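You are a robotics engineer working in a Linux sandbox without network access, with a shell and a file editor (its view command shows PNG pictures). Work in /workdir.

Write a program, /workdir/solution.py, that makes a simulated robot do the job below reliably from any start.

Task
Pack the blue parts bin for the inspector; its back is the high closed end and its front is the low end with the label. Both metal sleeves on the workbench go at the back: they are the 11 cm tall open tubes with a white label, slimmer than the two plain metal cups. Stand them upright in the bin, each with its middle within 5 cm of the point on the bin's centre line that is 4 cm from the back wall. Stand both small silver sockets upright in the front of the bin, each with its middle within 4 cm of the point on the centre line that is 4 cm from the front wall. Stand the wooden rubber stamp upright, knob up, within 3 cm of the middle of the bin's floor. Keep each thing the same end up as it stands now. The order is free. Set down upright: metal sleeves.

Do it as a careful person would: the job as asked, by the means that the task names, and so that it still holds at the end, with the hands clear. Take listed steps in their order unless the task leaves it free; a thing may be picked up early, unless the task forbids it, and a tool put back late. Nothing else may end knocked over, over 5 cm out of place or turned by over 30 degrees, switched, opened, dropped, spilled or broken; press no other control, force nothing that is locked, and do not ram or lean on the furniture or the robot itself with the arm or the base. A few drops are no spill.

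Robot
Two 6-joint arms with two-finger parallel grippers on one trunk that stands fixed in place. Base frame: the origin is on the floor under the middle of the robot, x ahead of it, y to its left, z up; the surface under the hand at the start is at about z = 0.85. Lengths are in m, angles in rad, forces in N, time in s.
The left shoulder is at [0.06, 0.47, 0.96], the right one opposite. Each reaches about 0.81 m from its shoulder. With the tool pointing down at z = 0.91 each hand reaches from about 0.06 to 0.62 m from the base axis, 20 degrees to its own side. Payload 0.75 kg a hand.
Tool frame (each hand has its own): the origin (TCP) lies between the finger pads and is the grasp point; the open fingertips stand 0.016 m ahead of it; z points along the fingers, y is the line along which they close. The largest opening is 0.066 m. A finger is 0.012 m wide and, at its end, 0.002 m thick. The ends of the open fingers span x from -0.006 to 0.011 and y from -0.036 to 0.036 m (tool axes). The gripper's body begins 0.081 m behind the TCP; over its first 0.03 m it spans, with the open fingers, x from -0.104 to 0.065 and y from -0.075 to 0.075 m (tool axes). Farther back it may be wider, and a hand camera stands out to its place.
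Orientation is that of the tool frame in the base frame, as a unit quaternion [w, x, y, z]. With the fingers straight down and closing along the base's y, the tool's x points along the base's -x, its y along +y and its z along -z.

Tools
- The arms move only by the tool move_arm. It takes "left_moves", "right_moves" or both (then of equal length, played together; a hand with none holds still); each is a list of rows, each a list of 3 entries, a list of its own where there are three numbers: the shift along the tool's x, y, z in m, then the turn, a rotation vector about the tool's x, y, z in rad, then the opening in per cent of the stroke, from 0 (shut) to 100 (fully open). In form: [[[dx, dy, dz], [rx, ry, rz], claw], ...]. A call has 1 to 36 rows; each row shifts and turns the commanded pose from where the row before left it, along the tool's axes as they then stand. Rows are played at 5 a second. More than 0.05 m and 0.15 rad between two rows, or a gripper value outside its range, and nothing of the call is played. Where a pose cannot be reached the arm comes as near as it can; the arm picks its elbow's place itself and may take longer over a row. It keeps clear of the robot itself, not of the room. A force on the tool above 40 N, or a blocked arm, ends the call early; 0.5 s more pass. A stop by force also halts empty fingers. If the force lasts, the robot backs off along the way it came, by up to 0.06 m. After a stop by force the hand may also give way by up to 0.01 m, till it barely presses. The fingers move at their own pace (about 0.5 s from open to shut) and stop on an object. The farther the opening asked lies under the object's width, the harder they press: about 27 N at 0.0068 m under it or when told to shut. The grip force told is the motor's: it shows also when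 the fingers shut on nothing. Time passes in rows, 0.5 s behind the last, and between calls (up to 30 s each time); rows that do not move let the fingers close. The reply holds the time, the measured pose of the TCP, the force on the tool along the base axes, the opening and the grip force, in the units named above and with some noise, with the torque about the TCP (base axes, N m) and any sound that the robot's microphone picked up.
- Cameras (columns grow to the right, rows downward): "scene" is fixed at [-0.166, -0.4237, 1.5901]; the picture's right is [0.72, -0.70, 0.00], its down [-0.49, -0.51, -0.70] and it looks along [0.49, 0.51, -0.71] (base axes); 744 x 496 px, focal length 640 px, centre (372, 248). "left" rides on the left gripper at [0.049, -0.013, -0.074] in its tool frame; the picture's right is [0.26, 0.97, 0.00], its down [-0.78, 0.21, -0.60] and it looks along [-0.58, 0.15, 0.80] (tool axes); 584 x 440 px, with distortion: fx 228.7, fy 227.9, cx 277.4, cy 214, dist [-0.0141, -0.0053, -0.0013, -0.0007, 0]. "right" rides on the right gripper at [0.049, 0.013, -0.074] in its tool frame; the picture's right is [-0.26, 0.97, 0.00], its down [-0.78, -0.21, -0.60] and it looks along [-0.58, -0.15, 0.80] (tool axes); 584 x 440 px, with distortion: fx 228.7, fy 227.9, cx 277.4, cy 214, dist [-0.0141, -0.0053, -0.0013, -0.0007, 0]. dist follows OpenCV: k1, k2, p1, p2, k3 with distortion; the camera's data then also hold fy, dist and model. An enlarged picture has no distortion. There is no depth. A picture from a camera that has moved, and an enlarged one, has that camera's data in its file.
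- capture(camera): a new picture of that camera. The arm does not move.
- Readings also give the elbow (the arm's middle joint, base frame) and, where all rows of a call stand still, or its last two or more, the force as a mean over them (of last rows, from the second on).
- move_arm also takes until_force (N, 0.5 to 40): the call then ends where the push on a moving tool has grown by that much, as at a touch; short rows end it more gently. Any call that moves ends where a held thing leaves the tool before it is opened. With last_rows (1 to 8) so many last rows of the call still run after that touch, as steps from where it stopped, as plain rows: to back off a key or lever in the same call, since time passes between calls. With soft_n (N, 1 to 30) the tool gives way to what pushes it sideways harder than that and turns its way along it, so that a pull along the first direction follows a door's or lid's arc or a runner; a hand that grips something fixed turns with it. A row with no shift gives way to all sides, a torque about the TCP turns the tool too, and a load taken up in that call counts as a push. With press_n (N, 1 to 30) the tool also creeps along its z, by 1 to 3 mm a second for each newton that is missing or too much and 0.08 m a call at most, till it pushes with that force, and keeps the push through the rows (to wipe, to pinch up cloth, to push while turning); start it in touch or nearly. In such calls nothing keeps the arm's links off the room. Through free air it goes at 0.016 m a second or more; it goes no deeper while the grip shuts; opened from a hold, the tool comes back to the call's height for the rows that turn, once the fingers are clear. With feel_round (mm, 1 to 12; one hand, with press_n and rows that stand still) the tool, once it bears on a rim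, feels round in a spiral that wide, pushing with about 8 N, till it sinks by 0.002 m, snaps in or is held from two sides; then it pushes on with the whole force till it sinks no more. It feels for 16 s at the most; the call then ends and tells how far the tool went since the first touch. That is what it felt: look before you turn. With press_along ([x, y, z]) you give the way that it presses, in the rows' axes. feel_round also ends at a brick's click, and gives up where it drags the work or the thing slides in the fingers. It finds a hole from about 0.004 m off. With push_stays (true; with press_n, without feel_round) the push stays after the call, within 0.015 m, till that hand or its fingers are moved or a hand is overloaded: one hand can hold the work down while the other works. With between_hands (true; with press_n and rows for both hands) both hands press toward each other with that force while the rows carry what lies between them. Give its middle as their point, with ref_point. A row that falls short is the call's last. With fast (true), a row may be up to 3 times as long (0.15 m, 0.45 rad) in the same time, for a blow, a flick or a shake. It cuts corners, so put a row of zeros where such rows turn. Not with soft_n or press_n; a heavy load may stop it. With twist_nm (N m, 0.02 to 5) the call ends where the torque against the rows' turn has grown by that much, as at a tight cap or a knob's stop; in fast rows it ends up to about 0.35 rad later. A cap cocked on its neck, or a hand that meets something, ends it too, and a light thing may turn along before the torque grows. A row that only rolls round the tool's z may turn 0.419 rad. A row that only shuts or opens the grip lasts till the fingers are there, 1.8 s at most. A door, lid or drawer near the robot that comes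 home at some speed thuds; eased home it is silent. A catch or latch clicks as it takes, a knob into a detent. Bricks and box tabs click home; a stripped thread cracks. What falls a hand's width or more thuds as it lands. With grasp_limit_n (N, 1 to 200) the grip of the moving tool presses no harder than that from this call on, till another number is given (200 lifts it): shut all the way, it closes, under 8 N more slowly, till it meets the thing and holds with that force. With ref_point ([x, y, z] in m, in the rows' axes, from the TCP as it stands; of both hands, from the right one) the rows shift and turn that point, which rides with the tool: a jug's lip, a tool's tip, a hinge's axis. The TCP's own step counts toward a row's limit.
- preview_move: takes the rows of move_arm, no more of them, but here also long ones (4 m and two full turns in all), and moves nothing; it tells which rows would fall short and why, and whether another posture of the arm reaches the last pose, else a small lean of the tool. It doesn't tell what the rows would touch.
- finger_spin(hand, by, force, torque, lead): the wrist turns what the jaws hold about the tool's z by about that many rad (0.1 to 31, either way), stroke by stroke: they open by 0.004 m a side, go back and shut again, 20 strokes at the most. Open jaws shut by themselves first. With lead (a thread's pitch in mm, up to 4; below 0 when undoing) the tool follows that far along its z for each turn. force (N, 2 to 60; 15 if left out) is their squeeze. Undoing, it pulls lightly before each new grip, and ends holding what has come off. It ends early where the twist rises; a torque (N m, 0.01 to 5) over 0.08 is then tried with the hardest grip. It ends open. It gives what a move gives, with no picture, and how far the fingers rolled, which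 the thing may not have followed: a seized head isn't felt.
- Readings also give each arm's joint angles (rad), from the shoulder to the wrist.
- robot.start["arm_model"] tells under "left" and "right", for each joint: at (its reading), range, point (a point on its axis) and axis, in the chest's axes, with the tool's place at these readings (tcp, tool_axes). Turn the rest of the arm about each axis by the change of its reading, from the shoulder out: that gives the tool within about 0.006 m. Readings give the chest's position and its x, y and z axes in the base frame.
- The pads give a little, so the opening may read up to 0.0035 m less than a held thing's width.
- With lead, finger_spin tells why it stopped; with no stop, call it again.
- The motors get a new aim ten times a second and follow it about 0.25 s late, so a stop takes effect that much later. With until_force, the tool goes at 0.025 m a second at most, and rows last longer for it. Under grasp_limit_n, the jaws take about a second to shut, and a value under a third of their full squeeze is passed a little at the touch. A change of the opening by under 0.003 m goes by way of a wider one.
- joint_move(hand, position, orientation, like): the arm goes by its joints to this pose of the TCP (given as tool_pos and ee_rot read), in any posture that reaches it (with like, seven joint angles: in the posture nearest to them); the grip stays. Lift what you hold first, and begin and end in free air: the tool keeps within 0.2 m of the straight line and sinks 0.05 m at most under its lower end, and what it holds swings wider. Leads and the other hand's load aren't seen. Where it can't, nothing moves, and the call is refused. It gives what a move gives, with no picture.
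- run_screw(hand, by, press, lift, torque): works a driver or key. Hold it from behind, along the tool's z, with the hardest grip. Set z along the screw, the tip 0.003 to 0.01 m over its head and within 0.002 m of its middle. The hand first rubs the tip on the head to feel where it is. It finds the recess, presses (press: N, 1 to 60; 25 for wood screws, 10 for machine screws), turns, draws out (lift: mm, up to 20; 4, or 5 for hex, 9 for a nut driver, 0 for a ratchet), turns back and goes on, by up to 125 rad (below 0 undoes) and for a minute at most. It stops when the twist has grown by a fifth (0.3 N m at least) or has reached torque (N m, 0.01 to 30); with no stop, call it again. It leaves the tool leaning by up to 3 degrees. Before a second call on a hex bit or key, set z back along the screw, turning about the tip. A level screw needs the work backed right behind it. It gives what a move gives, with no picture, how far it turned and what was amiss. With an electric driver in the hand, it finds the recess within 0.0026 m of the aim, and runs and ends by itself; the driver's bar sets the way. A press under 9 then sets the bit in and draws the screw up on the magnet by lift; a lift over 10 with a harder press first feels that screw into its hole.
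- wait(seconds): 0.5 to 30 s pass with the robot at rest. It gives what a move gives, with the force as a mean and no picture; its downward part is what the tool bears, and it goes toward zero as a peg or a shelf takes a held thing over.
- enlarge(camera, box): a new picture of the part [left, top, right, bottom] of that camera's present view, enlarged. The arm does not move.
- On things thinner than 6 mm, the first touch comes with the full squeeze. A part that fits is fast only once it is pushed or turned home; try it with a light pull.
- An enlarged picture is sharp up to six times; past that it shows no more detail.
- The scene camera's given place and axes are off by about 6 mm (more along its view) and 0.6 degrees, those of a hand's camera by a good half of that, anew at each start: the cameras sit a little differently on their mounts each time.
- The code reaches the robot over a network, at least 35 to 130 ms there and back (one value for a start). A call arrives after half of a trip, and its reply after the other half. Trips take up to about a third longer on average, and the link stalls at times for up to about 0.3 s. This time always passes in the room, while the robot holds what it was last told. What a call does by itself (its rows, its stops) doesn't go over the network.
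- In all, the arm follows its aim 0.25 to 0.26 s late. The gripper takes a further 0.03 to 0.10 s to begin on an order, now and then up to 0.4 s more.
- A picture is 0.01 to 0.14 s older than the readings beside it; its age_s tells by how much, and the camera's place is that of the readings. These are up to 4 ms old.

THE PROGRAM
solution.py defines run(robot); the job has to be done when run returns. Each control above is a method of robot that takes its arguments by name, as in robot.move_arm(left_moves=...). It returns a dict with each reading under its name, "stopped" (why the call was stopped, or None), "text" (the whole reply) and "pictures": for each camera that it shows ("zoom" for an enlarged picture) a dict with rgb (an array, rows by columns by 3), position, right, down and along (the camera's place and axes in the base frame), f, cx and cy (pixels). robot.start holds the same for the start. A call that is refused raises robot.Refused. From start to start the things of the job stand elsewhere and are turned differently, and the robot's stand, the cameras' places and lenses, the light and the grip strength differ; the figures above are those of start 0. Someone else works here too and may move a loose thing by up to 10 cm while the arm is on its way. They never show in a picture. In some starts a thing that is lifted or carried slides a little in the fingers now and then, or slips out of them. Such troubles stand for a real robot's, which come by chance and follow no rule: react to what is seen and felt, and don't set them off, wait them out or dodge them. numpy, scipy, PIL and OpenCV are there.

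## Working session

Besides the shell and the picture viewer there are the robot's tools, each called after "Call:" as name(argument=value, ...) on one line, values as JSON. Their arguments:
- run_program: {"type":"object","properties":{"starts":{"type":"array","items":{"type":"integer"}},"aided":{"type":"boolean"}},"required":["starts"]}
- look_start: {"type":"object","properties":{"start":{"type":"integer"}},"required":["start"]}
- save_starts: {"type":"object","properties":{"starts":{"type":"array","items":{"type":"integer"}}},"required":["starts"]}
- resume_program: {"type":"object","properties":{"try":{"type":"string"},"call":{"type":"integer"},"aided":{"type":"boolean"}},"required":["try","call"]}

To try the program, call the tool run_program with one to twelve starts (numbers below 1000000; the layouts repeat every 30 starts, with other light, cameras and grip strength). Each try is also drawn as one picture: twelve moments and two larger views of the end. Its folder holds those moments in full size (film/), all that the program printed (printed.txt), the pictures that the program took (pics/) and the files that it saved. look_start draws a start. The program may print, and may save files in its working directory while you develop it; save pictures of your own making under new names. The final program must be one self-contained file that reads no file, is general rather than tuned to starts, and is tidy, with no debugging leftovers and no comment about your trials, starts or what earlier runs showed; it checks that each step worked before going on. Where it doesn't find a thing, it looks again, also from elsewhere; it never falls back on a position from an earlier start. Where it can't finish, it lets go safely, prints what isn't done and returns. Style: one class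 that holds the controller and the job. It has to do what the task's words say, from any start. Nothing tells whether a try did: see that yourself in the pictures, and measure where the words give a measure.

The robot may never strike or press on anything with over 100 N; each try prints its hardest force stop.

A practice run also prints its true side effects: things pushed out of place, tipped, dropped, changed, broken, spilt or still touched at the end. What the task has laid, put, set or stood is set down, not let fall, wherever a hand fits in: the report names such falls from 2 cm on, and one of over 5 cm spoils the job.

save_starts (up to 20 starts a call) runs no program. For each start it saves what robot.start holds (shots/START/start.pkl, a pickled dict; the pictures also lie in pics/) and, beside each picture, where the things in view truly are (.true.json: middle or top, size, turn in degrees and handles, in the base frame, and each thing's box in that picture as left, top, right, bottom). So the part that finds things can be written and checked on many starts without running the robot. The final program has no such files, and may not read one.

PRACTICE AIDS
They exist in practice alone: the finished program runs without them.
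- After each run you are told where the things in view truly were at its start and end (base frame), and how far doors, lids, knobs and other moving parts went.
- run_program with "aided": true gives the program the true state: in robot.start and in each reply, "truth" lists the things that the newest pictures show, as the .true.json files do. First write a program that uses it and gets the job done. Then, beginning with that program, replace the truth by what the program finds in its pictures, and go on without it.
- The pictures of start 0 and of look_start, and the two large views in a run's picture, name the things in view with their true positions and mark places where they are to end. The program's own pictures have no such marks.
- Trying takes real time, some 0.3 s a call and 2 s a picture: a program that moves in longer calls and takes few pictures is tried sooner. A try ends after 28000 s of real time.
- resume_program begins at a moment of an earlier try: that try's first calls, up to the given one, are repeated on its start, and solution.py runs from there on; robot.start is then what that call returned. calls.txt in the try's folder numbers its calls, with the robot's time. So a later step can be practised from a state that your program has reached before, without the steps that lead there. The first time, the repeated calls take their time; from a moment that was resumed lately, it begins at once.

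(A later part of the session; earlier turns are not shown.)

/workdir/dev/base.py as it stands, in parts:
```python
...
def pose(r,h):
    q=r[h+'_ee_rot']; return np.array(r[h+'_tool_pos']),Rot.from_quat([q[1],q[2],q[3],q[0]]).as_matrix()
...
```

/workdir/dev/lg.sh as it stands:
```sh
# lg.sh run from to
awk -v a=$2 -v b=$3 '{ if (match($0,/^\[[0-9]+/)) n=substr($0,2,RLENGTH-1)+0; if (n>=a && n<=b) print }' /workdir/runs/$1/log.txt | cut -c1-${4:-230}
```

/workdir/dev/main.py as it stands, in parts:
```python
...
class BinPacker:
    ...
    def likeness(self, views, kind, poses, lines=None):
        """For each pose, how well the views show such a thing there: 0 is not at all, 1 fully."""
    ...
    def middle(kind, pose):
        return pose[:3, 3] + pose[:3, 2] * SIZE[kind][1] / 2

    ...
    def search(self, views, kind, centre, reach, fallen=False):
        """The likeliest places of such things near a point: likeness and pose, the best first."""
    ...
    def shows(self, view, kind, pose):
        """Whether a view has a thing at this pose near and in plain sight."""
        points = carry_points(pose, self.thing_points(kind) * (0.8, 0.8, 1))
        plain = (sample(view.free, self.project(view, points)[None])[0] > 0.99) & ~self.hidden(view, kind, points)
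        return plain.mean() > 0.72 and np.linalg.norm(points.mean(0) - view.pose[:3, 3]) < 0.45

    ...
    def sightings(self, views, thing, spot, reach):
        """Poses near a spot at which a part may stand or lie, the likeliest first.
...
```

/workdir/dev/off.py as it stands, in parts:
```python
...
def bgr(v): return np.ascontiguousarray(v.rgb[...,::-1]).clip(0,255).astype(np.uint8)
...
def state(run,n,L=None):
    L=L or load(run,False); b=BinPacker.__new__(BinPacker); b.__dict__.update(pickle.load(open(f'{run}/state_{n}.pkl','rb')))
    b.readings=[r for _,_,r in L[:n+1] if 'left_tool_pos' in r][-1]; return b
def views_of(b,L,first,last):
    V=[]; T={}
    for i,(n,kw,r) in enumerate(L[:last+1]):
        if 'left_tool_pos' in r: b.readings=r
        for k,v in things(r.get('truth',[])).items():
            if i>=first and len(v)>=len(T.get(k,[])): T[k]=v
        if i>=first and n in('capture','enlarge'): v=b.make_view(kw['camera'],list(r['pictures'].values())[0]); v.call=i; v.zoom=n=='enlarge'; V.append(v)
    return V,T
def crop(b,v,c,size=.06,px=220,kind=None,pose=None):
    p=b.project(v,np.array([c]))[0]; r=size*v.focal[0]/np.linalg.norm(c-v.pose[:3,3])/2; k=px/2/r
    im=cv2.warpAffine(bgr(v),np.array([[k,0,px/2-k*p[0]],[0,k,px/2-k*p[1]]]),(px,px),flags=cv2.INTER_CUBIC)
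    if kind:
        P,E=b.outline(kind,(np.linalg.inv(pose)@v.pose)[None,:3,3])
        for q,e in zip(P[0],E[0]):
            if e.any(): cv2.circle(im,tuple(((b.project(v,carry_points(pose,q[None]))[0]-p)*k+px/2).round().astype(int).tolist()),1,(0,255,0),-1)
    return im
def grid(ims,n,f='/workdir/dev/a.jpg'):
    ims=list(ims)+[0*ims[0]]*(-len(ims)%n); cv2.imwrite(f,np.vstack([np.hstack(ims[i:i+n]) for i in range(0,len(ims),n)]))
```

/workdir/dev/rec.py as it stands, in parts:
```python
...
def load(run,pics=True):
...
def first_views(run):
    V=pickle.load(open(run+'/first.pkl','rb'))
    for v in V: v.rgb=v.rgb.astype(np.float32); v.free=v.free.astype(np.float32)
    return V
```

Call:
run_program(starts=[0,1,2,3,4,5,6,7,33,34,36,37], aided=true)

```text
start 0: the program ran to its end; ended at 939 s after 617 calls; force stops 0; side effects: socket tipped; picture: runs/017_start0/film.png
truly, at the start (base frame, m): socket middle [0.301, 0.086, 0.864], turned 42.0 degrees; parts bin top [0.38, -0.078, 0.854], turned -91.0 degrees; socket middle [0.294, -0.328, 0.864], turned 147.0 degrees; rubber stamp middle [0.305, 0.172, 0.889], turned -90.0 degrees; metal sleeve middle [0.406, 0.083, 0.905], turned -95.0 degrees; metal sleeve middle [0.316, -0.236, 0.905], turned 72.0 degrees; parts bin middle [0.38, -0.078, 0.912], turned -91.0 degrees; scouring pad middle [0.545, -0.255, 0.855]; filter housing middle [0.605, 0.165, 0.995], turned -86.0 degrees; filter bowl middle [0.54, 0.375, 0.91], turned -90.0 degrees; dust cap middle [0.57, -0.53, 0.858], turned -90.0 degrees; sander trigger middle [0.751, -0.293, 0.902], turned to -0.0 degrees (shut 0.0, open 6.0); belt sander middle [0.669, -0.332, 0.868], turned -90.0 degrees; filter bowl middle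 [0.65, 0.39, 0.91], turned -90.0 degrees
truly, at the end (base frame, m): socket middle [0.401, 0.135, 0.858], turned -77.0 degrees; parts bin top [0.38, -0.078, 0.854], turned -91.0 degrees; socket middle [0.325, -0.056, 0.868], turned 177.0 degrees; rubber stamp middle [0.365, -0.09, 0.893], turned -93.0 degrees; metal sleeve middle [0.426, -0.115, 0.909], turned -106.0 degrees; metal sleeve middle [0.426, -0.044, 0.909], turned 87.0 degrees; filter bowl middle [0.54, 0.375, 0.91], turned -90.0 degrees; sponge middle [0.54, 0.52, 0.866]; dust cap middle [0.57, -0.53, 0.858], turned -90.0 degrees; nut middle [0.592, 0.64, 0.868], turned -50.0 degrees
truly, parts that move: sander trigger turns from 0 (shut) to 6 (open) degrees: -0 at the start, -0 to -0 on the way, -0 at the end
6 find_again True socket(405,141,859) tilt90 err(-1,2,1) T90; 190 take failed socket; 211 find_again True socket(406,142,859) tilt90 err(-1,3,1) T90; 226 take failed socket; 247 find_again True socket(400,140,859) tilt90 err(-1,2,1) T90; 261 take failed socket; 282 find_again True socket(400,141,859) tilt90 err(-2,4,1) T90; 296 take failed socket; 317 find_again True socket(401,141,859) tilt90 err(-2,4,1) T90; 331 take failed socket; 352 find_again True socket(401,140,859) tilt90 err(-1,2,1) T90; 366 take failed socket; 387 find_again True socket(400,141,859) tilt90 err(-1,3,1) T90; 401 take failed socket; 422 find_again True socket(401,140,859) tilt90 err(-1,2,1) T90; 436 take failed socket
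Not done: not standing in its place in the bin: socket. cpu 138

start 1: the program ran to its end; ended at 425 s after 290 calls; force stops 0; side effects: none; picture: runs/017_start1/film.png
truly, at the start (base frame, m): socket middle [0.28, 0.109, 0.864], turned -162.0 degrees; parts bin top [0.359, -0.063, 0.854], turned -97.0 degrees; socket middle [0.3, -0.267, 0.864], turned 6.0 degrees; rubber stamp middle [0.327, 0.203, 0.889], turned -90.0 degrees; metal sleeve middle [0.396, 0.14, 0.905], turned 73.0 degrees; metal sleeve middle [0.376, -0.319, 0.905], turned 2.0 degrees; parts bin middle [0.359, -0.063, 0.912], turned -97.0 degrees; scouring pad middle [0.545, -0.255, 0.855]; filter housing middle [0.605, 0.165, 0.995], turned -86.0 degrees; filter bowl middle [0.54, 0.375, 0.91], turned -90.0 degrees; sander trigger middle [0.751, -0.293, 0.902], turned to -0.0 degrees (shut 0.0, open 6.0); dust cap middle [0.57, -0.53, 0.858], turned -90.0 degrees; belt sander middle [0.669, -0.332, 0.868], turned -90.0 degrees
truly, at the end (base frame, m): socket middle [0.3, -0.085, 0.868], turned 177.0 degrees; parts bin top [0.359, -0.063, 0.854], turned -97.0 degrees; socket middle [0.304, -0.04, 0.868], turned 89.0 degrees; rubber stamp middle [0.343, -0.072, 0.893], turned -99.0 degrees; metal sleeve middle [0.404, -0.103, 0.909], turned 52.0 degrees; metal sleeve middle [0.409, -0.033, 0.909], turned 25.0 degrees; filter bowl middle [0.54, 0.375, 0.91], turned -90.0 degrees; sponge middle [0.54, 0.52, 0.866]; dust cap middle [0.57, -0.53, 0.858], turned -90.0 degrees
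truly, parts that move: sander trigger turns from 0 (shut) to 6 (open) degrees: -0 at the start, -0 to -0 on the way, -0 at the end
182 toppled sleeve 0; 197 find_again True sleeve(384,141,905) err(-3,0,0) T0
The bin is packed. cpu 36

start 2: the program ran to its end; ended at 626 s after 423 calls; force stops 0; side effects: none; picture: runs/017_start2/film.png
truly, at the start (base frame, m): socket middle [0.264, 0.022, 0.864], turned 67.0 degrees; parts bin top [0.321, -0.098, 0.854], turned -95.0 degrees; socket middle [0.282, -0.405, 0.864], turned -138.0 degrees; rubber stamp middle [0.417, 0.259, 0.889], turned -90.0 degrees; metal sleeve middle [0.388, 0.184, 0.905], turned 178.0 degrees; metal sleeve middle [0.369, -0.281, 0.905], turned 75.0 degrees; parts bin middle [0.321, -0.098, 0.912], turned -95.0 degrees; filter housing middle [0.605, 0.165, 0.995], turned -86.0 degrees; scouring pad middle [0.545, -0.255, 0.855]; filter bowl middle [0.54, 0.375, 0.91], turned -90.0 degrees
truly, at the end (base frame, m): socket middle [0.263, -0.113, 0.868], turned 62.0 degrees; parts bin top [0.321, -0.099, 0.854], turned -95.0 degrees; socket middle [0.266, -0.077, 0.868], turned -72.0 degrees; rubber stamp middle [0.304, -0.093, 0.893], turned -20.0 degrees; metal sleeve middle [0.364, -0.137, 0.909], turned 154.0 degrees; metal sleeve middle [0.373, -0.064, 0.909], turned -15.0 degrees; dust cap middle [0.57, -0.53, 0.858], turned -90.0 degrees
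truly, parts that move: sander trigger turns from 0 (shut) to 6 (open) degrees: -0 at the start, -0 to -0 on the way, -0 at the end
129 lost sleeve(389,183,905) err(52,-62,0) T0; 129 take failed stamp; 145 find_again True sleeve(342,246,905) err(5,1,0) T0; 163 toppled stamp 0; 178 find_again True stamp(416,261,889) err(3,-1,0) T0; 198  in hand (2,-12,5) 13 deg stamp(301,-78,1061) tilt7 err(3,4,2) T16; 315 stopped in row 3 (right hand): the held thing left the tool; the commanded ; 331 find_again True sleeve(302,-237,879) tilt90 err(1,-2,-1) T90; 351  in hand (1,-9,-1) 0 deg sleeve(302,-327,1026) tilt89 err(-1,-2,2) T89
The bin is packed. cpu 60

start 3: the program ran to its end; ended at 1375 s after 872 calls; force stops 0; side effects: socket tipped; picture: runs/017_start3/film.png
truly, at the start (base frame, m): socket middle [0.326, 0.043, 0.864], turned 97.0 degrees; parts bin top [0.42, -0.1, 0.854], turned -90.0 degrees; socket middle [0.327, -0.393, 0.864], turned 121.0 degrees; rubber stamp middle [0.298, 0.122, 0.889], turned -90.0 degrees; metal sleeve middle [0.417, 0.025, 0.905], turned 94.0 degrees; metal sleeve middle [0.493, -0.31, 0.905], turned -3.0 degrees; parts bin middle [0.42, -0.1, 0.912], turned -90.0 degrees; scouring pad middle [0.595, -0.255, 0.855]; filter housing middle [0.655, 0.165, 0.995], turned -86.0 degrees
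truly, at the end (base frame, m): socket middle [0.383, -0.074, 0.862], turned 62.0 degrees; parts bin top [0.419, -0.099, 0.854], turned -90.0 degrees; socket middle [0.364, -0.125, 0.868], turned 147.0 degrees; rubber stamp middle [0.411, -0.104, 0.893], turned -107.0 degrees; metal sleeve middle [0.467, -0.063, 0.909], turned 75.0 degrees; metal sleeve middle [0.465, -0.132, 0.909], turned 13.0 degrees; dust cap middle [0.62, -0.53, 0.858], turned -90.0 degrees
truly, parts that move: sander trigger turns from 0 (shut) to 6 (open) degrees: -0 at the start, -0 to -0 on the way, -0 at the end; clamp switch turns from -40 (shut) to 40 (open) degrees: -40 at the start, -40 to -40 on the way, -40 at the end; direction switch turns from -40 (shut) to 40 (open) degrees: -40 at the start, -40 to -40 on the way, -40 at the end
5  examine False (248,-193,859)  True; 462  examine False (526,-283,859)  True; 482  examine False (618,-196,859)  True; 502  examine False (570,-347,859)  True; 528 find_again True socket(376,-78,863) tilt90 err(-3,-2,1) T90; 542 take failed socket; 572  examine False (248,-194,859)  True; 592  examine False (218,-156,859)  True; 599  examine False (247,-222,859)  True; 626  examine False (526,-282,859)  True; 646  examine False (572,-348,859)  True; 656 find_again True socket(378,-72,863) tilt90 err(-1,3,1) T90; 656 no plan socket False; 694 no plan socket False; 736 no plan socket False; 775 no plan socket False; 817 no plan socket False; 857 no plan socket False; 871 no plan socket False
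Not done: not standing in its place in the bin: socket. cpu 282

start 4: the program ran to its end; ended at 715 s after 486 calls; force stops 0; side effects: none; picture: runs/017_start4/film.png
truly, at the start (base frame, m): socket middle [0.264, -0.001, 0.864], turned -12.0 degrees; parts bin top [0.37, -0.1, 0.854], turned -90.0 degrees; socket middle [0.284, -0.315, 0.864], turned -127.0 degrees; rubber stamp middle [0.365, 0.315, 0.889], turned -90.0 degrees; metal sleeve middle [0.388, 0.065, 0.905], turned 88.0 degrees; metal sleeve middle [0.434, -0.32, 0.905], turned 83.0 degrees; parts bin middle [0.37, -0.1, 0.912], turned -90.0 degrees; scouring pad middle [0.545, -0.255, 0.855]; filter housing middle [0.605, 0.165, 0.995], turned -86.0 degrees; filter bowl middle [0.54, 0.375, 0.91], turned -90.0 degrees; dust cap middle [0.57, -0.53, 0.858], turned -90.0 degrees; sander trigger middle [0.751, -0.293, 0.902], turned to -0.0 degrees (shut 0.0, open 6.0); belt sander middle [0.669, -0.332, 0.868], turned -90.0 degrees
truly, at the end (base frame, m): socket middle [0.316, -0.12, 0.868], turned 71.0 degrees; socket middle [0.313, -0.086, 0.868], turned 33.0 degrees; rubber stamp middle [0.359, -0.109, 0.893], turned -117.0 degrees; metal sleeve middle [0.414, -0.067, 0.909], turned 73.0 degrees; metal sleeve middle [0.414, -0.135, 0.909], turned 103.0 degrees; dust cap middle [0.57, -0.53, 0.858], turned -90.0 degrees
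truly, parts that move: sander trigger turns from 0 (shut) to 6 (open) degrees: -0 at the start, -0 to -0 on the way, -0 at the end; tare key slides from 0 (shut) to 2 (open) mm: -0 at the start, -0 to -0 on the way, -0 at the end
63 toppled socket 0; 79 find_again True socket(256,36,864) tilt180 err(2,0,0) T180; 217 toppled socket 0; 227 find_again True socket(295,-336,859) tilt90 err(0,-0,1) T90
The bin is packed. cpu 83

start 5: the program ran to its end; ended at 539 s after 375 calls; force stops 0; side effects: none; picture: runs/017_start5/film.png
truly, at the start (base frame, m): socket middle [0.276, 0.055, 0.864], turned -124.0 degrees; parts bin top [0.348, -0.124, 0.854], turned 88.0 degrees; socket middle [0.29, -0.387, 0.864], turned -111.0 degrees; rubber stamp middle [0.391, 0.224, 0.889], turned -90.0 degrees; metal sleeve middle [0.425, 0.05, 0.905], turned -5.0 degrees; metal sleeve middle [0.345, -0.318, 0.905], turned 1.0 degrees; parts bin middle [0.348, -0.124, 0.912], turned 88.0 degrees; scouring pad middle [0.545, -0.305, 0.855]; filter housing middle [0.605, 0.115, 0.995], turned -86.0 degrees; filter bowl middle [0.54, 0.325, 0.91], turned -90.0 degrees
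truly, at the end (base frame, m): socket middle [0.405, -0.098, 0.868], turned -34.0 degrees; socket middle [0.404, -0.139, 0.868], turned 144.0 degrees; rubber stamp middle [0.367, -0.122, 0.893], turned -103.0 degrees; metal sleeve middle [0.305, -0.085, 0.909], turned 66.0 degrees; metal sleeve middle [0.302, -0.158, 0.909], turned 28.0 degrees; filter bowl middle [0.54, 0.325, 0.91], turned -90.0 degrees; dust cap middle [0.57, -0.58, 0.858], turned -90.0 degrees; scouring pad middle [0.545, -0.305, 0.855]
truly, parts that move: sander trigger turns from 0 (shut) to 6 (open) degrees: -0 at the start, -0 to -0 on the way, -0 at the end
63 toppled socket 0; 80 find_again True socket(251,46,859) tilt90 err(-3,-2,1) T90
The bin is packed. cpu 51

start 6: the program ran to its end; ended at 427 s after 300 calls; force stops 0; side effects: none; picture: runs/017_start6/film.png
truly, at the start (base frame, m): socket middle [0.313, -0.021, 0.864], turned 109.0 degrees; parts bin top [0.42, -0.15, 0.854], turned -90.0 degrees; socket middle [0.319, -0.441, 0.864], turned -61.0 degrees; rubber stamp middle [0.32, 0.111, 0.889], turned -90.0 degrees; metal sleeve middle [0.416, -0.001, 0.905], turned -14.0 degrees; metal sleeve middle [0.374, -0.364, 0.905], turned 172.0 degrees; parts bin middle [0.42, -0.15, 0.912], turned -90.0 degrees; sponge middle [0.59, 0.47, 0.866]; filter bowl middle [0.59, 0.325, 0.91], turned -90.0 degrees; nut middle [0.642, 0.59, 0.868], turned -50.0 degrees; scouring pad middle [0.595, -0.305, 0.855]; nut middle [0.642, 0.628, 0.868], turned -90.0 degrees; steel parts dish middle [0.65, 0.61, 0.871], turned -90.0 degrees; nut middle [0.662, 0.609, 0.868], turned -70.0 degrees; filter bowl middle [0.7, 0.34, 0.91], turned -90.0 degrees
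truly, at the end (base frame, m): socket middle [0.365, -0.179, 0.868], turned 66.0 degrees; parts bin top [0.42, -0.15, 0.854], turned -90.0 degrees; socket middle [0.365, -0.129, 0.868], turned -36.0 degrees; rubber stamp middle [0.411, -0.138, 0.893], turned -78.0 degrees; metal sleeve middle [0.466, -0.183, 0.909], turned -90.0 degrees; metal sleeve middle [0.469, -0.117, 0.909], turned -172.0 degrees; sponge middle [0.59, 0.47, 0.866]; filter bowl middle [0.59, 0.325, 0.91], turned -90.0 degrees
truly, parts that move: sander trigger turns from 0 (shut) to 6 (open) degrees: -0 at the start, -0 to -0 on the way, -0 at the end
183 toppled sleeve 0; 199 find_again True sleeve(420,-4,905) err(2,-0,0) T0
The bin is packed. cpu 33

start 7: the program ran to its end; ended at 489 s after 340 calls; force stops 0; side effects: none; picture: runs/017_start7/film.png
truly, at the start (base frame, m): socket middle [0.272, 0.126, 0.864], turned -1.0 degrees; parts bin top [0.323, -0.046, 0.854], turned 10.0 degrees; socket middle [0.263, -0.23, 0.864], turned 126.0 degrees; rubber stamp middle [0.306, 0.349, 0.889], turned -90.0 degrees; metal sleeve middle [0.366, 0.133, 0.905], turned -99.0 degrees; metal sleeve middle [0.358, -0.229, 0.905], turned 176.0 degrees; parts bin middle [0.323, -0.046, 0.912], turned 10.0 degrees; scouring pad middle [0.545, -0.205, 0.855]; filter housing middle [0.605, 0.215, 0.995], turned -86.0 degrees
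truly, at the end (base frame, m): socket middle [0.353, -0.098, 0.868], turned 66.0 degrees; parts bin top [0.323, -0.046, 0.854], turned 10.0 degrees; socket middle [0.304, -0.107, 0.868], turned -89.0 degrees; rubber stamp middle [0.322, -0.056, 0.893], turned -170.0 degrees; metal sleeve middle [0.282, -0.009, 0.909], turned -178.0 degrees; metal sleeve middle [0.348, 0.002, 0.909], turned -173.0 degrees; filter bowl middle [0.54, 0.425, 0.91], turned -90.0 degrees; sponge middle [0.54, 0.57, 0.866]; dust cap middle [0.57, -0.48, 0.858], turned -90.0 degrees
truly, parts that move: sander trigger turns from 0 (shut) to 6 (open) degrees: -0 at the start, -0 to -0 on the way, -0 at the end
188 left hand out of reach, approached as far as the arm can: row 3 (row 3: joi; 188 toppled stamp 0; 189 left hand out of reach, approached as far as the arm can: row 1 (row 1: joi; 199 find_again True stamp(311,340,889) err(1,-2,0) T0
The bin is packed. cpu 37

start 33: the program ran to its end; ended at 2069 s after 1472 calls; force stops 0; side effects: socket tipped; picture: runs/017_start33/film.png
truly, at the start (base frame, m): socket middle [0.326, 0.043, 0.864], turned 97.0 degrees; parts bin top [0.42, -0.1, 0.854], turned -90.0 degrees; socket middle [0.327, -0.393, 0.864], turned 121.0 degrees; rubber stamp middle [0.298, 0.122, 0.889], turned -90.0 degrees; metal sleeve middle [0.417, 0.025, 0.905], turned 94.0 degrees; metal sleeve middle [0.493, -0.31, 0.905], turned -3.0 degrees; parts bin middle [0.42, -0.1, 0.912], turned -90.0 degrees; scouring pad middle [0.595, -0.255, 0.855]; filter housing middle [0.655, 0.165, 0.995], turned -86.0 degrees
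truly, at the end (base frame, m): socket middle [0.361, -0.103, 0.862], turned 97.0 degrees; parts bin top [0.421, -0.099, 0.854], turned -90.0 degrees; socket middle [0.394, -0.267, 0.864], turned -150.0 degrees; rubber stamp middle [0.405, -0.085, 0.893], turned -46.0 degrees; metal sleeve middle [0.466, -0.064, 0.909], turned 78.0 degrees; metal sleeve middle [0.466, -0.134, 0.909], turned 13.0 degrees; dust cap middle [0.62, -0.53, 0.858], turned -90.0 degrees
truly, parts that move: sander trigger turns from 0 (shut) to 6 (open) degrees: -0 at the start, -0 to -0 on the way, -0 at the end
 1001 set_down failed socket; 1015  lower False -0.012 (1,0,1)(0,0,8) [-0.7, -1.6, 16.5] 7.0; 1017 set_down failed socket; 1031  lower False -0.012 (0,-1,0)(1,1,8) [2.4, 2.2, 18.2] 8.1; 1037 lost socket(360,-113,868) err(4,-8,6) T90; 1055 find_again True socket(372,-142,863) tilt90 err(-2,-1,0) T90; 1163  lower False -0.012 (0,-1,0)(1,1,8) [1.9, 2.3, 18.0] 8.0; 1165 set_down failed socket; 1179  lower False -0.012 (0,-1,1)(1,0,8) [4.7, 4.1, 18.4] 8.4; 1181 set_down failed socket; 1195  lower False -0.012 (0,0,1)(0,1,8) [1.4, 0.2, 18.4] 8.1; 1201 lost socket(360,-113,868) err(4,-9,6) T90; 1228  examine False (216,-160,859)  True; 1238 find_again True socket(360,-134,863) tilt90 err(2,0,1) T90
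Not done: not standing in its place in the bin: socket, socket. cpu 251

start 34: the program ran to its end; ended at 697 s after 470 calls; force stops 0; side effects: none; picture: runs/017_start34/film.png
truly, at the start (base frame, m): socket middle [0.264, -0.001, 0.864], turned -12.0 degrees; parts bin top [0.37, -0.1, 0.854], turned -90.0 degrees; socket middle [0.284, -0.315, 0.864], turned -127.0 degrees; rubber stamp middle [0.365, 0.315, 0.889], turned -90.0 degrees; metal sleeve middle [0.388, 0.065, 0.905], turned 88.0 degrees; metal sleeve middle [0.434, -0.32, 0.905], turned 83.0 degrees; parts bin middle [0.37, -0.1, 0.912], turned -90.0 degrees; filter housing middle [0.605, 0.165, 0.995], turned -86.0 degrees; scouring pad middle [0.545, -0.255, 0.855]; filter bowl middle [0.54, 0.375, 0.91], turned -90.0 degrees
truly, at the end (base frame, m): socket middle [0.314, -0.086, 0.868], turned 137.0 degrees; socket middle [0.315, -0.12, 0.868], turned 144.0 degrees; rubber stamp middle [0.353, -0.1, 0.893], turned 92.0 degrees; metal sleeve middle [0.418, -0.067, 0.909], turned 73.0 degrees; metal sleeve middle [0.415, -0.134, 0.909], turned 98.0 degrees; dust cap middle [0.57, -0.53, 0.858], turned -90.0 degrees
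truly, parts that move: sander trigger turns from 0 (shut) to 6 (open) degrees: -0 at the start, -0 to -0 on the way, -0 at the end
63 toppled socket 0; 88 find_again True socket(272,-2,864) err(0,1,0) T0; 189 toppled socket 0; 212  examine False (462,-271,859)  True; 219 find_again True socket(323,-332,859) tilt90 err(-3,-0,1) T90
The bin is packed. cpu 69

start 36: the program ran to its end; ended at 523 s after 362 calls; force stops 0; side effects: none; picture: runs/017_start36/film.png
truly, at the start (base frame, m): socket middle [0.313, -0.021, 0.864], turned 109.0 degrees; parts bin top [0.42, -0.15, 0.854], turned -90.0 degrees; socket middle [0.319, -0.441, 0.864], turned -61.0 degrees; rubber stamp middle [0.32, 0.111, 0.889], turned -90.0 degrees; metal sleeve middle [0.416, -0.001, 0.905], turned -14.0 degrees; metal sleeve middle [0.374, -0.364, 0.905], turned 172.0 degrees; parts bin middle [0.42, -0.15, 0.912], turned -90.0 degrees; filter housing middle [0.655, 0.115, 0.995], turned -86.0 degrees; scouring pad middle [0.595, -0.305, 0.855]
truly, at the end (base frame, m): socket middle [0.365, -0.178, 0.868], turned 123.0 degrees; parts bin top [0.42, -0.15, 0.854], turned -90.0 degrees; socket middle [0.365, -0.129, 0.868], turned -34.0 degrees; rubber stamp middle [0.413, -0.136, 0.893], turned -90.0 degrees; metal sleeve middle [0.463, -0.183, 0.909], turned -89.0 degrees; metal sleeve middle [0.467, -0.113, 0.909], turned -159.0 degrees
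truly, parts that move: sander trigger turns from 0 (shut) to 6 (open) degrees: -0 at the start, -0 to -0 on the way, -0 at the end
52 lost socket(318,-23,864) err(-76,-59,0) T0; 52 take failed socket; 72 find_again True socket(395,37,864) err(1,1,0) T0; 251 toppled sleeve 0; 267 find_again True sleeve(420,-4,905) err(0,-1,0) T0
The bin is packed. cpu 44

start 37: the program ran to its end; ended at 517 s after 362 calls; force stops 0; side effects: none; picture: runs/017_start37/film.png
truly, at the start (base frame, m): socket middle [0.272, 0.126, 0.864], turned -1.0 degrees; parts bin top [0.323, -0.046, 0.854], turned 10.0 degrees; socket middle [0.263, -0.23, 0.864], turned 126.0 degrees; rubber stamp middle [0.306, 0.349, 0.889], turned -90.0 degrees; metal sleeve middle [0.366, 0.133, 0.905], turned -99.0 degrees; metal sleeve middle [0.358, -0.229, 0.905], turned 176.0 degrees; parts bin middle [0.323, -0.046, 0.912], turned 10.0 degrees; scouring pad middle [0.545, -0.205, 0.855]; filter housing middle [0.605, 0.215, 0.995], turned -86.0 degrees; filter bowl middle [0.54, 0.425, 0.91], turned -90.0 degrees
truly, at the end (base frame, m): socket middle [0.356, -0.096, 0.868], turned 15.0 degrees; parts bin top [0.323, -0.046, 0.854], turned 10.0 degrees; socket middle [0.303, -0.104, 0.868], turned -114.0 degrees; rubber stamp middle [0.328, -0.051, 0.893], turned -174.0 degrees; metal sleeve middle [0.285, -0.009, 0.909], turned -177.0 degrees; metal sleeve middle [0.347, 0.006, 0.909], turned -180.0 degrees; filter bowl middle [0.54, 0.425, 0.91], turned -90.0 degrees; sponge middle [0.54, 0.57, 0.866]; dust cap middle [0.57, -0.48, 0.858], turned -90.0 degrees
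truly, parts that move: sander trigger turns from 0 (shut) to 6 (open) degrees: -0 at the start, -0 to -0 on the way, -0 at the end
53 lost socket(268,127,864) err(-18,-58,0) T0; 53 take failed socket; 72 find_again True socket(292,208,864) err(0,1,0) T0; 212 left hand out of reach, approached as far as the arm can: row 3 (row 3: joi; 212 toppled stamp 0; 213 left hand out of reach, approached as far as the arm can: row 1 (row 1: joi; 223 find_again True stamp(312,350,889) err(1,0,0) T0
The bin is packed. cpu 43
```

```bash
cd /workdir; sh dev/lg.sh 017_start0 55 160 200 | grep -v "search\|  close"
```

```text
[56 t114]  lift True (0,1,-6)(-1,0,-5)(0,-2,-1)
[63 t122]  review 0.68 sleeve(405,87,905) err(-2,1,0) T0 | 0.74 stamp(306,175,889) err(-1,0,0) T0
[72 t135]   ends 0.32
[72 t135]  examine True (375,144,864) socket(374,145,864) err(-2,1,0) T0 True
[72 t135] ** find_again True socket(374,145,864) err(-2,1,0) T0
[72 t135] PLAN socket left cost 26.3 pitch -20 to bin(-66,-28) up 1
[72 t135] PLAN socket left cost 26.3 pitch -20 to bin(-66,-28) up 1
[74 t145]  review 0.69 sleeve(407,87,905) err(-0,2,0) T0 | 0.81 socket(375,145,864) err(-1,2,0) T0
[76 t148]  lower True 0.105 (-1,-1,4)(0,0,2) [2.0, -2.6, 6.2] 2.4
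[77 t148]  review 0.81 stamp(305,175,889) err(-1,0,0) T0 | 0.81 socket(376,145,864) err(-1,2,0) T0
[79 t151]  lower True 0.058 (0,1,0)(1,-1,0) [2.5, -0.4, 7.2] 3.0
[80 t151]  review 0.72 stamp(307,176,889) err(0,1,0) T0 | 0.80 socket(376,146,864) err(-1,3,0) T0
[84 t157]  lower True 0 (0,-2,0)(0,0,-1)(0,1,0)(1,1,0) [3.4, -2.3, 6.9] 3.1
[85 t158]  gap 0 -> 14.7 [3.4, -2.3, 6.9] foot 0 tilt 0
[88 t162]  lift True (-3,1,-10)(0,2,-3)(1,1,0)
[90 t166]  gap 33 -> 32.8 [2.0, -2.3, 5.6] foot 27 tilt 34
[91 t168] ** toppled socket 0
[97 t178]  review 0.73 sleeve(406,87,905) err(-2,1,0) T0 | 0.72 stamp(305,175,889) err(-1,0,0) T0
[106 t191]   ends 0.32
[106 t191]  examine True (404,142,859) socket(404,142,859) tilt90 err(-1,3,1) T90 True
[106 t191] ** find_again True socket(404,142,859) tilt90 err(-1,3,1) T90
[106 t191] PLAN socket left cost 55.7 pitch 180 to (314,60) up 0
[108 t199]  review 0.66 sleeve(406,87,905) err(-2,2,0) T0 | 0.67 socket(405,140,859) tilt90 err(-1,2,1) T90
[110 t202]  lower True 0.105 (0,-1,3)(-1,0,1) [2.2, -1.5, 7.1] 3.0
[111 t202]  review 0.78 sleeve(407,88,905) err(-0,2,0) T0 | 0.72 socket(405,140,859) tilt90 err(-1,2,1) T90
[113 t205]  lower True 0.058 (0,-1,0)(0,0,0) [1.9, -2.4, 6.0] 2.6
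[114 t205]  review 0.82 sleeve(408,88,905) err(-0,2,0) T0 | 0.74 socket(404,141,859) tilt90 err(-1,2,1) T90
[118 t210]  lower True 0 (0,0,0)(0,0,0)(0,-1,0)(0,-1,0) [1.7, -2.6, 6.0] 2.8
[119 t212]  gap 0 -> 26.8 [1.7, -2.6, 6.0] foot -5 tilt 90
[120 t213]  gap 43 -> 43.1 [2.0, -0.6, 8.2] foot -5 tilt 90
[120 t213] ** take failed socket
[125 t220]  lift True (-2,4,-11)(0,1,-2)(1,0,0)(-1,1,0)(-2,1,0)
[132 t230]  review 0.71 sleeve(406,86,905) err(-2,1,0) T0 | 0.72 stamp(306,175,889) err(-1,0,0) T0
[141 t243]   ends 0.32
[141 t243]  examine True (404,142,859) socket(404,142,859) tilt90 err(-1,3,1) T90 True
[141 t243] ** find_again True socket(404,142,859) tilt90 err(-1,3,1) T90
[141 t243] PLAN socket left cost 56.5 pitch 180 to (314,60) up 0
[143 t252]  review 0.70 sleeve(408,86,905) err(0,0,0) T0 | 0.65 socket(405,140,859) tilt90 err(-1,2,1) T90
[145 t255]  lower True 0.105 (-1,0,4)(0,-1,2) [2.4, -1.6, 6.9] 2.9
[146 t255]  review 0.77 sleeve(408,87,905) err(0,2,0) T0 | 0.66 socket(405,140,859) tilt90 err(-1,2,1) T90
[148 t258]  lower True 0.058 (-1,1,-1)(-1,0,1) [2.3, -1.7, 6.3] 2.7
[149 t258]  review 0.81 sleeve(409,86,905) err(2,1,0) T0 | 0.77 socket(405,141,859) tilt90 err(-1,2,1) T90
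[153 t264]  lower True 0 (0,0,-1)(0,0,-1)(0,0,1)(0,0,0) [1.9, -1.2, 6.3] 2.8
[154 t265]  gap 0 -> 27.1 [1.9, -1.2, 6.3] foot -5 tilt 90
[155 t267]  gap 43 -> 43.6 [-2.2, 2.1, 6.2] foot -5 tilt 89
[155 t267] ** take failed socket
[160 t273]  lift True (-3,1,-11)(0,1,-3)(-1,1,-1)(0,-1,0)(0,0,0)
```

```bash
cd /workdir && sh dev/lg.sh 017_start3 85 300 170 | grep -v "search\|  close\|review\| lift \|lower True 0\.[01]"
```

```text
[98 t167]  lower True 0 (-1,0,-5)(1,1,4)(1,0,3)(1,0,1) [2.2, 2.3, 5.7] 3.1
[99 t169]  gap 0 -> 17.0 [2.2, 2.3, 5.7] foot 0 tilt 0
[110 t185]  gap 33 -> 33.0 [-19.9, -17.6, -1.8] foot 26 tilt 25
[111 t187] ** toppled socket 1
[137 t222] **  examine False (243,-173,859)  True
[157 t251] **  examine False (289,-9,859)  True
[183 t298] **  examine False (210,-142,859)  True
[202 t322] **  examine False (187,60,864)  True
[222 t351] **  examine False (164,56,859)  True
[249 t417]   ends -0.34
[249 t417]  examine True (379,-74,863) socket(377,-74,863) tilt90 err(-1,2,1) T90 True
[249 t417] ** find_again True socket(377,-74,863) tilt90 err(-1,2,1) T90
[249 t417] PLAN socket right cost 38.3 pitch 180 to (372,-337) up 0
[261 t436]  lower True 0 (0,0,1)(2,0,1)(1,-1,-1)(0,1,1) [2.7, 1.2, 5.4] 2.5
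[262 t437]  gap 0 -> 27.6 [2.7, 1.2, 5.4] foot -1 tilt 90
[263 t440]  gap 43 -> 43.4 [-2.3, -4.3, 5.3] foot -1 tilt 89
[263 t440] ** take failed socket
[293 t480] **  examine False (217,-157,859)  True
```

```bash
cd /workdir && sh dev/lg.sh 017_start33 85 420 170 | grep -v "search\|  close\|review\| lift \|lower True 0\.[01]"
```

```text
[103 t171] **  examine False (226,-160,859)  True
[113 t184]   ends -0.31
[113 t184]  examine True (362,-107,863) socket(362,-105,863) tilt90 err(-1,-1,1) T90 True
[113 t184] ** find_again True socket(362,-105,863) tilt90 err(-1,-1,1) T90
[113 t184] PLAN socket right cost 35.9 pitch 180 to (372,-337) up 0
[125 t208]  lower True 0 (0,-1,1)(0,0,-1)(0,1,0)(0,1,0) [0.3, 3.0, 6.0] 2.6
[126 t210]  gap 0 -> 27.4 [0.3, 3.0, 6.0] foot -1 tilt 90
[127 t212]  gap 43 -> 43.4 [5.9, 9.2, 9.1] foot -1 tilt 89
[127 t212] ** take failed socket
[157 t252] **  examine False (216,-160,859)  True
[167 t266]   ends -0.39
[167 t266]  examine True (361,-103,863) socket(360,-104,863) tilt90 err(-1,1,1) T90 True
[167 t266] ** find_again True socket(360,-104,863) tilt90 err(-1,1,1) T90
[167 t266] PLAN socket right cost 35.9 pitch 180 to (372,-337) up 0
[179 t288]  lower True 0 (1,0,0)(0,0,0)(0,0,0)(0,0,-1) [0.9, 1.9, 5.6] 2.4
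[180 t289]  gap 0 -> 27.6 [0.9, 1.9, 5.6] foot -1 tilt 90
[181 t291]  gap 43 -> 43.4 [-3.9, -4.9, 3.7] foot -1 tilt 89
[181 t291] ** take failed socket
[201 t318]   ends -0.40
[201 t318]  examine True (359,-103,863) socket(359,-103,863) tilt90 err(-2,1,1) T90 True
[201 t318] ** find_again True socket(359,-103,863) tilt90 err(-2,1,1) T90
[201 t318] PLAN socket right cost 35.9 pitch 180 to (372,-337) up 0
[213 t340]  lower True 0 (1,-1,1)(0,0,0)(0,1,1)(0,0,0) [1.7, 1.3, 5.9] 2.5
[214 t342]  gap 0 -> 27.1 [1.7, 1.3, 5.9] foot -1 tilt 90
[215 t343]  gap 43 -> 43.4 [2.1, 0.9, 8.9] foot -1 tilt 89
[215 t343] ** take failed socket
[245 t384] **  examine False (215,-161,859)  True
[255 t398]   ends -0.38
[255 t398]  examine True (358,-103,863) socket(358,-103,863) tilt90 err(-1,1,1) T90 True
[255 t398] ** find_again True socket(358,-103,863) tilt90 err(-1,1,1) T90
[255 t398] PLAN socket right cost 35.9 pitch 180 to (372,-337) up 0
[267 t420]  lower True 0 (-1,1,0)(0,1,-1)(1,0,0)(-1,0,0) [0.2, -1.6, 5.0] 2.0
[268 t421]  gap 0 -> 27.5 [0.2, -1.6, 5.0] foot -1 tilt 90
[269 t423]  gap 43 -> 43.1 [-2.5, -2.8, 5.5] foot -1 tilt 90
[269 t423] ** take failed socket
[300 t463] **  examine False (214,-161,859)  True
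[310 t477]   ends -0.39
[310 t477]  examine True (358,-104,863) socket(358,-103,863) tilt90 err(-1,1,1) T90 True
[310 t477] ** find_again True socket(358,-103,863) tilt90 err(-1,1,1) T90
[310 t477] PLAN socket right cost 35.9 pitch 180 to (372,-337) up 0
[322 t499]  lower True 0 (0,0,0)(0,0,0)(1,-1,0)(0,0,0) [0.5, 0.5, 5.3] 2.1
[323 t501]  gap 0 -> 27.3 [0.5, 0.5, 5.3] foot -1 tilt 90
[324 t502]  gap 43 -> 43.2 [-0.8, -2.2, 7.9] foot -1 tilt 90
[324 t502] ** take failed socket
[344 t529]   ends -0.38
[344 t529]  examine True (358,-103,863) socket(358,-103,863) tilt90 err(-1,1,1) T90 True
[344 t529] ** find_again True socket(358,-103,863) tilt90 err(-1,1,1) T90
[344 t529] PLAN socket right cost 35.9 pitch 180 to (372,-337) up 0
[356 t552]  lower True 0 (-1,1,-1)(0,0,0)(1,0,1)(-1,0,-1) [-2.2, -2.3, 4.2] 1.4
[357 t553]  gap 0 -> 27.4 [-2.2, -2.3, 4.2] foot -1 tilt 90
[358 t555]  gap 43 -> 43.2 [1.0, 2.2, 6.2] foot -1 tilt 89
[358 t555] ** take failed socket
[389 t595] **  examine False (216,-161,859)  True
[399 t609]   ends -0.42
[399 t609]  examine True (357,-103,863) socket(357,-103,863) tilt90 err(-2,1,1) T90 True
[399 t609] ** find_again True socket(357,-103,863) tilt90 err(-2,1,1) T90
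[399 t609] PLAN socket right cost 36.1 pitch 180 to (372,-337) up 0
[411 t631]  lower True 0 (0,1,0)(1,0,1)(1,0,0)(0,0,0) [0.4, 1.7, 6.0] 2.5
[412 t633]  gap 0 -> 27.6 [0.4, 1.7, 6.0] foot -1 tilt 90
[413 t634]  gap 43 -> 43.5 [3.9, 4.8, 9.6] foot -1 tilt 90
[413 t634] ** take failed socket
```

```bash
cd /workdir && sh dev/lg.sh 017_start3 111 160 200 | grep  "search"; echo; grep -n "PLAN\|\*\*" runs/017_start33/log.txt | grep -v "examine\|take failed\|find_again\|pitch 180" | cut -c1-170 | head -40
```

```text
[118 t196]   search socket False 3 0.17 0.50(248,-172) 0.34(247,-134) 0.34(227,-165) 0.34(293,-17) 0.33(325,-166)
[118 t196]   search socket True 3 0.17 0.58(243,-173) 0.52(289,-9) 0.50(244,-203) 0.49(305,-138) 0.49(293,87)
[127 t209]   search socket False 3 0.02 0.17(245,-195) 0.12(243,-159)
[127 t209]   search socket True 3 0.02 0.27(244,-174) 0.18(239,-157)
[137 t222]   search socket False 6 0.02 0.18(229,-184) 0.10(246,-189)
[137 t222]   search socket True 6 0.02 0.22(229,-179) 0.18(245,-173)
[147 t237]   search socket False 3 0.02 0.18(301,-20) 0.08(278,-26)
[147 t237]   search socket True 3 0.02 0.37(272,-21) 0.29(297,-14)
[157 t251]   search socket False 6 0.02 0.05(276,-30) 0.04(288,-1)
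[157 t251]   search socket True 6 0.02 0.35(272,-10) 0.35(272,5)

8:[44 t68] PLAN socket right cost 14.2 pitch 3 to bin(-66,7) up 1
9:[44 t68] PLAN socket right cost 14.2 pitch 3 to bin(-66,7) up 1
20:[69 t127] ** toppled socket 1
299:[637 t962] PLAN socket right cost 0.6 pitch -4 to bin(-56,-14) up 1
314:[667 t998] **  lower False -0.012 (1,1,7)(2,1,7) [3.7, 4.1, 19.8] 9.2
316:[669 t1000] ** set_down failed socket
324:[683 t1016] **  lower False -0.012 (0,1,0)(0,1,6) [4.9, 6.7, 19.2] 8.9
326:[685 t1016] ** set_down failed socket
334:[699 t1032] **  lower False -0.012 (0,0,-1)(1,1,7) [4.6, 5.6, 17.1] 8.0
339:[705 t1038] ** lost socket(360,-114,868) err(4,-9,6) T90
353:[722 t1062] PLAN socket right cost 34.5 pitch -110 to (360,-316) up 0
375:[763 t1128] PLAN socket right cost 20.7 pitch 40 to (390,-270) up 1
394:[804 t1188] PLAN socket right cost 1.0 pitch -4 to bin(-56,-14) up 1
409:[833 t1227] **  lower False -0.012 (0,1,1)(1,0,8) [4.5, 5.4, 19.1] 8.7
411:[835 t1228] ** set_down failed socket
419:[849 t1244] **  lower False -0.012 (0,1,0)(0,1,8) [5.1, 6.6, 17.8] 8.3
421:[851 t1245] ** set_down failed socket
429:[865 t1261] **  lower False -0.012 (0,0,-2)(1,1,7) [3.9, 6.8, 18.2] 8.4
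434:[871 t1267] ** lost socket(360,-113,868) err(3,-10,6) T90
446:[889 t1290] PLAN socket right cost 39.0 pitch -110 to (360,-316) up 0
468:[930 t1353] PLAN socket right cost 20.7 pitch 40 to (390,-270) up 1
487:[970 t1413] PLAN socket right cost 1.0 pitch -4 to bin(-56,-14) up 1
502:[999 t1452] **  lower False -0.012 (0,-1,1)(2,0,8) [4.3, 5.0, 19.8] 9.0
504:[1001 t1453] ** set_down failed socket
512:[1015 t1469] **  lower False -0.012 (1,0,1)(0,0,8) [-0.7, -1.6, 16.5] 7.0
514:[1017 t1470] ** set_down failed socket
522:[1031 t1486] **  lower False -0.012 (0,-1,0)(1,1,8) [2.4, 2.2, 18.2] 8.1
527:[1037 t1492] ** lost socket(360,-113,868) err(4,-8,6) T90
540:[1055 t1516] PLAN socket right cost 53.7 pitch -110 to (353,-318) up 0
559:[1094 t1574] PLAN socket right cost 20.7 pitch 40 to (390,-270) up 1
578:[1134 t1632] PLAN socket right cost 1.0 pitch -4 to bin(-56,-14) up 1
593:[1163 t1670] **  lower False -0.012 (0,-1,0)(1,1,8) [1.9, 2.3, 18.0] 8.0
595:[1165 t1671] ** set_down failed socket
603:[1179 t1687] **  lower False -0.012 (0,-1,1)(1,0,8) [4.7, 4.1, 18.4] 8.4
605:[1181 t1688] ** set_down failed socket
613:[1195 t1704] **  lower False -0.012 (0,0,1)(0,1,8) [1.4, 0.2, 18.4] 8.1
618:[1201 t1710] ** lost socket(360,-113,868) err(4,-9,6) T90
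636:[1238 t1758] PLAN socket right cost 50.3 pitch -110 to (330,-346) up 0
655:[1277 t1815] PLAN socket right cost 20.7 pitch 40 to (390,-270) up 1
674:[1319 t1875] PLAN stamp right cost 8.4 pitch 22 to bin(-16,11) up 1
```

```bash
cd /workdir && cat > dev/t30.py <<'EOF'
from off import *
run='runs/017_start3'; L=load(run); b=state(run,111,L); b.first_views=first_views(run)
V,T=views_of(b,L,112,118); t=[t for t in b.parts if not t.found][0]; print(t.pose[:3,3]*1e3)
c=np.array([.378,-.076,.863])
r=b.search(V,'socket',c,.03,True); print([(round(l,2),(b.middle('socket',p)*1e3).round()) for l,p in r])
p=r[0][1]
for v in V: print(b.likeness([v],'socket',p[None]),b.shows(v,'socket',p), (v.pose[:3,3]*1e3).round())
print(b.likeness(b.first_views,'socket',p[None]))
grid([crop(b,v,c,.08,300,'socket',p) for v in V]+[cv2.resize(bgr(v),(300,300)) for v in V],3)
spot=b.middle('socket',t.pose)
for p in b.sightings(V,t,spot,.17)[:12]: print((b.middle('socket',p)*1e3).round(),p[2,2].round(),b.likeness(V,'socket',p[None])[0].round(2),b.likeness(b.first_views,'socket',p[None])[0].round(2))
EOF
python dev/t30.py
```

```text
[387.9 -88.4 881.7]
[(np.float64(0.48), array([378., -74., 863.])), (np.float64(0.26), array([345., -51., 863.])), (np.float64(0.24), array([374., -91., 863.])), (np.float64(0.22), array([383., -57., 863.])), (np.float64(0.21), array([409., -89., 863.])), (np.float64(0.19), array([402., -72., 863.])), (np.float64(0.18), array([361., -57., 863.]))]
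[0.4] True [ 328. -211. 1184.]
[0.5] True [ 328. -147. 1155.]
[0.4] True [ 261. -173. 1174.]
[0.]
[ 243. -173.  859.] 0.0 0.58 0.1
[289.  -9. 859.] 0.0 0.52 0.07
[ 248. -172.  864.] 1.0 0.5 0.08
[378. -74. 863.] 0.0 0.48 0.01
[292.   4. 859.] 0.0 0.47 0.11
[ 247. -223.  859.] 0.0 0.47 0.13
[ 244. -203.  859.] 0.0 0.5 0.18
[ 229. -165.  859.] 0.0 0.44 -0.03
[245. -29. 859.] 0.0 0.44 0.08
[293.  87. 859.] 0.0 0.49 0.2
[ 334. -165.  863.] 0.0 0.43 0.07
[ 242. -150.  859.] 0.0 0.41 0.13
```

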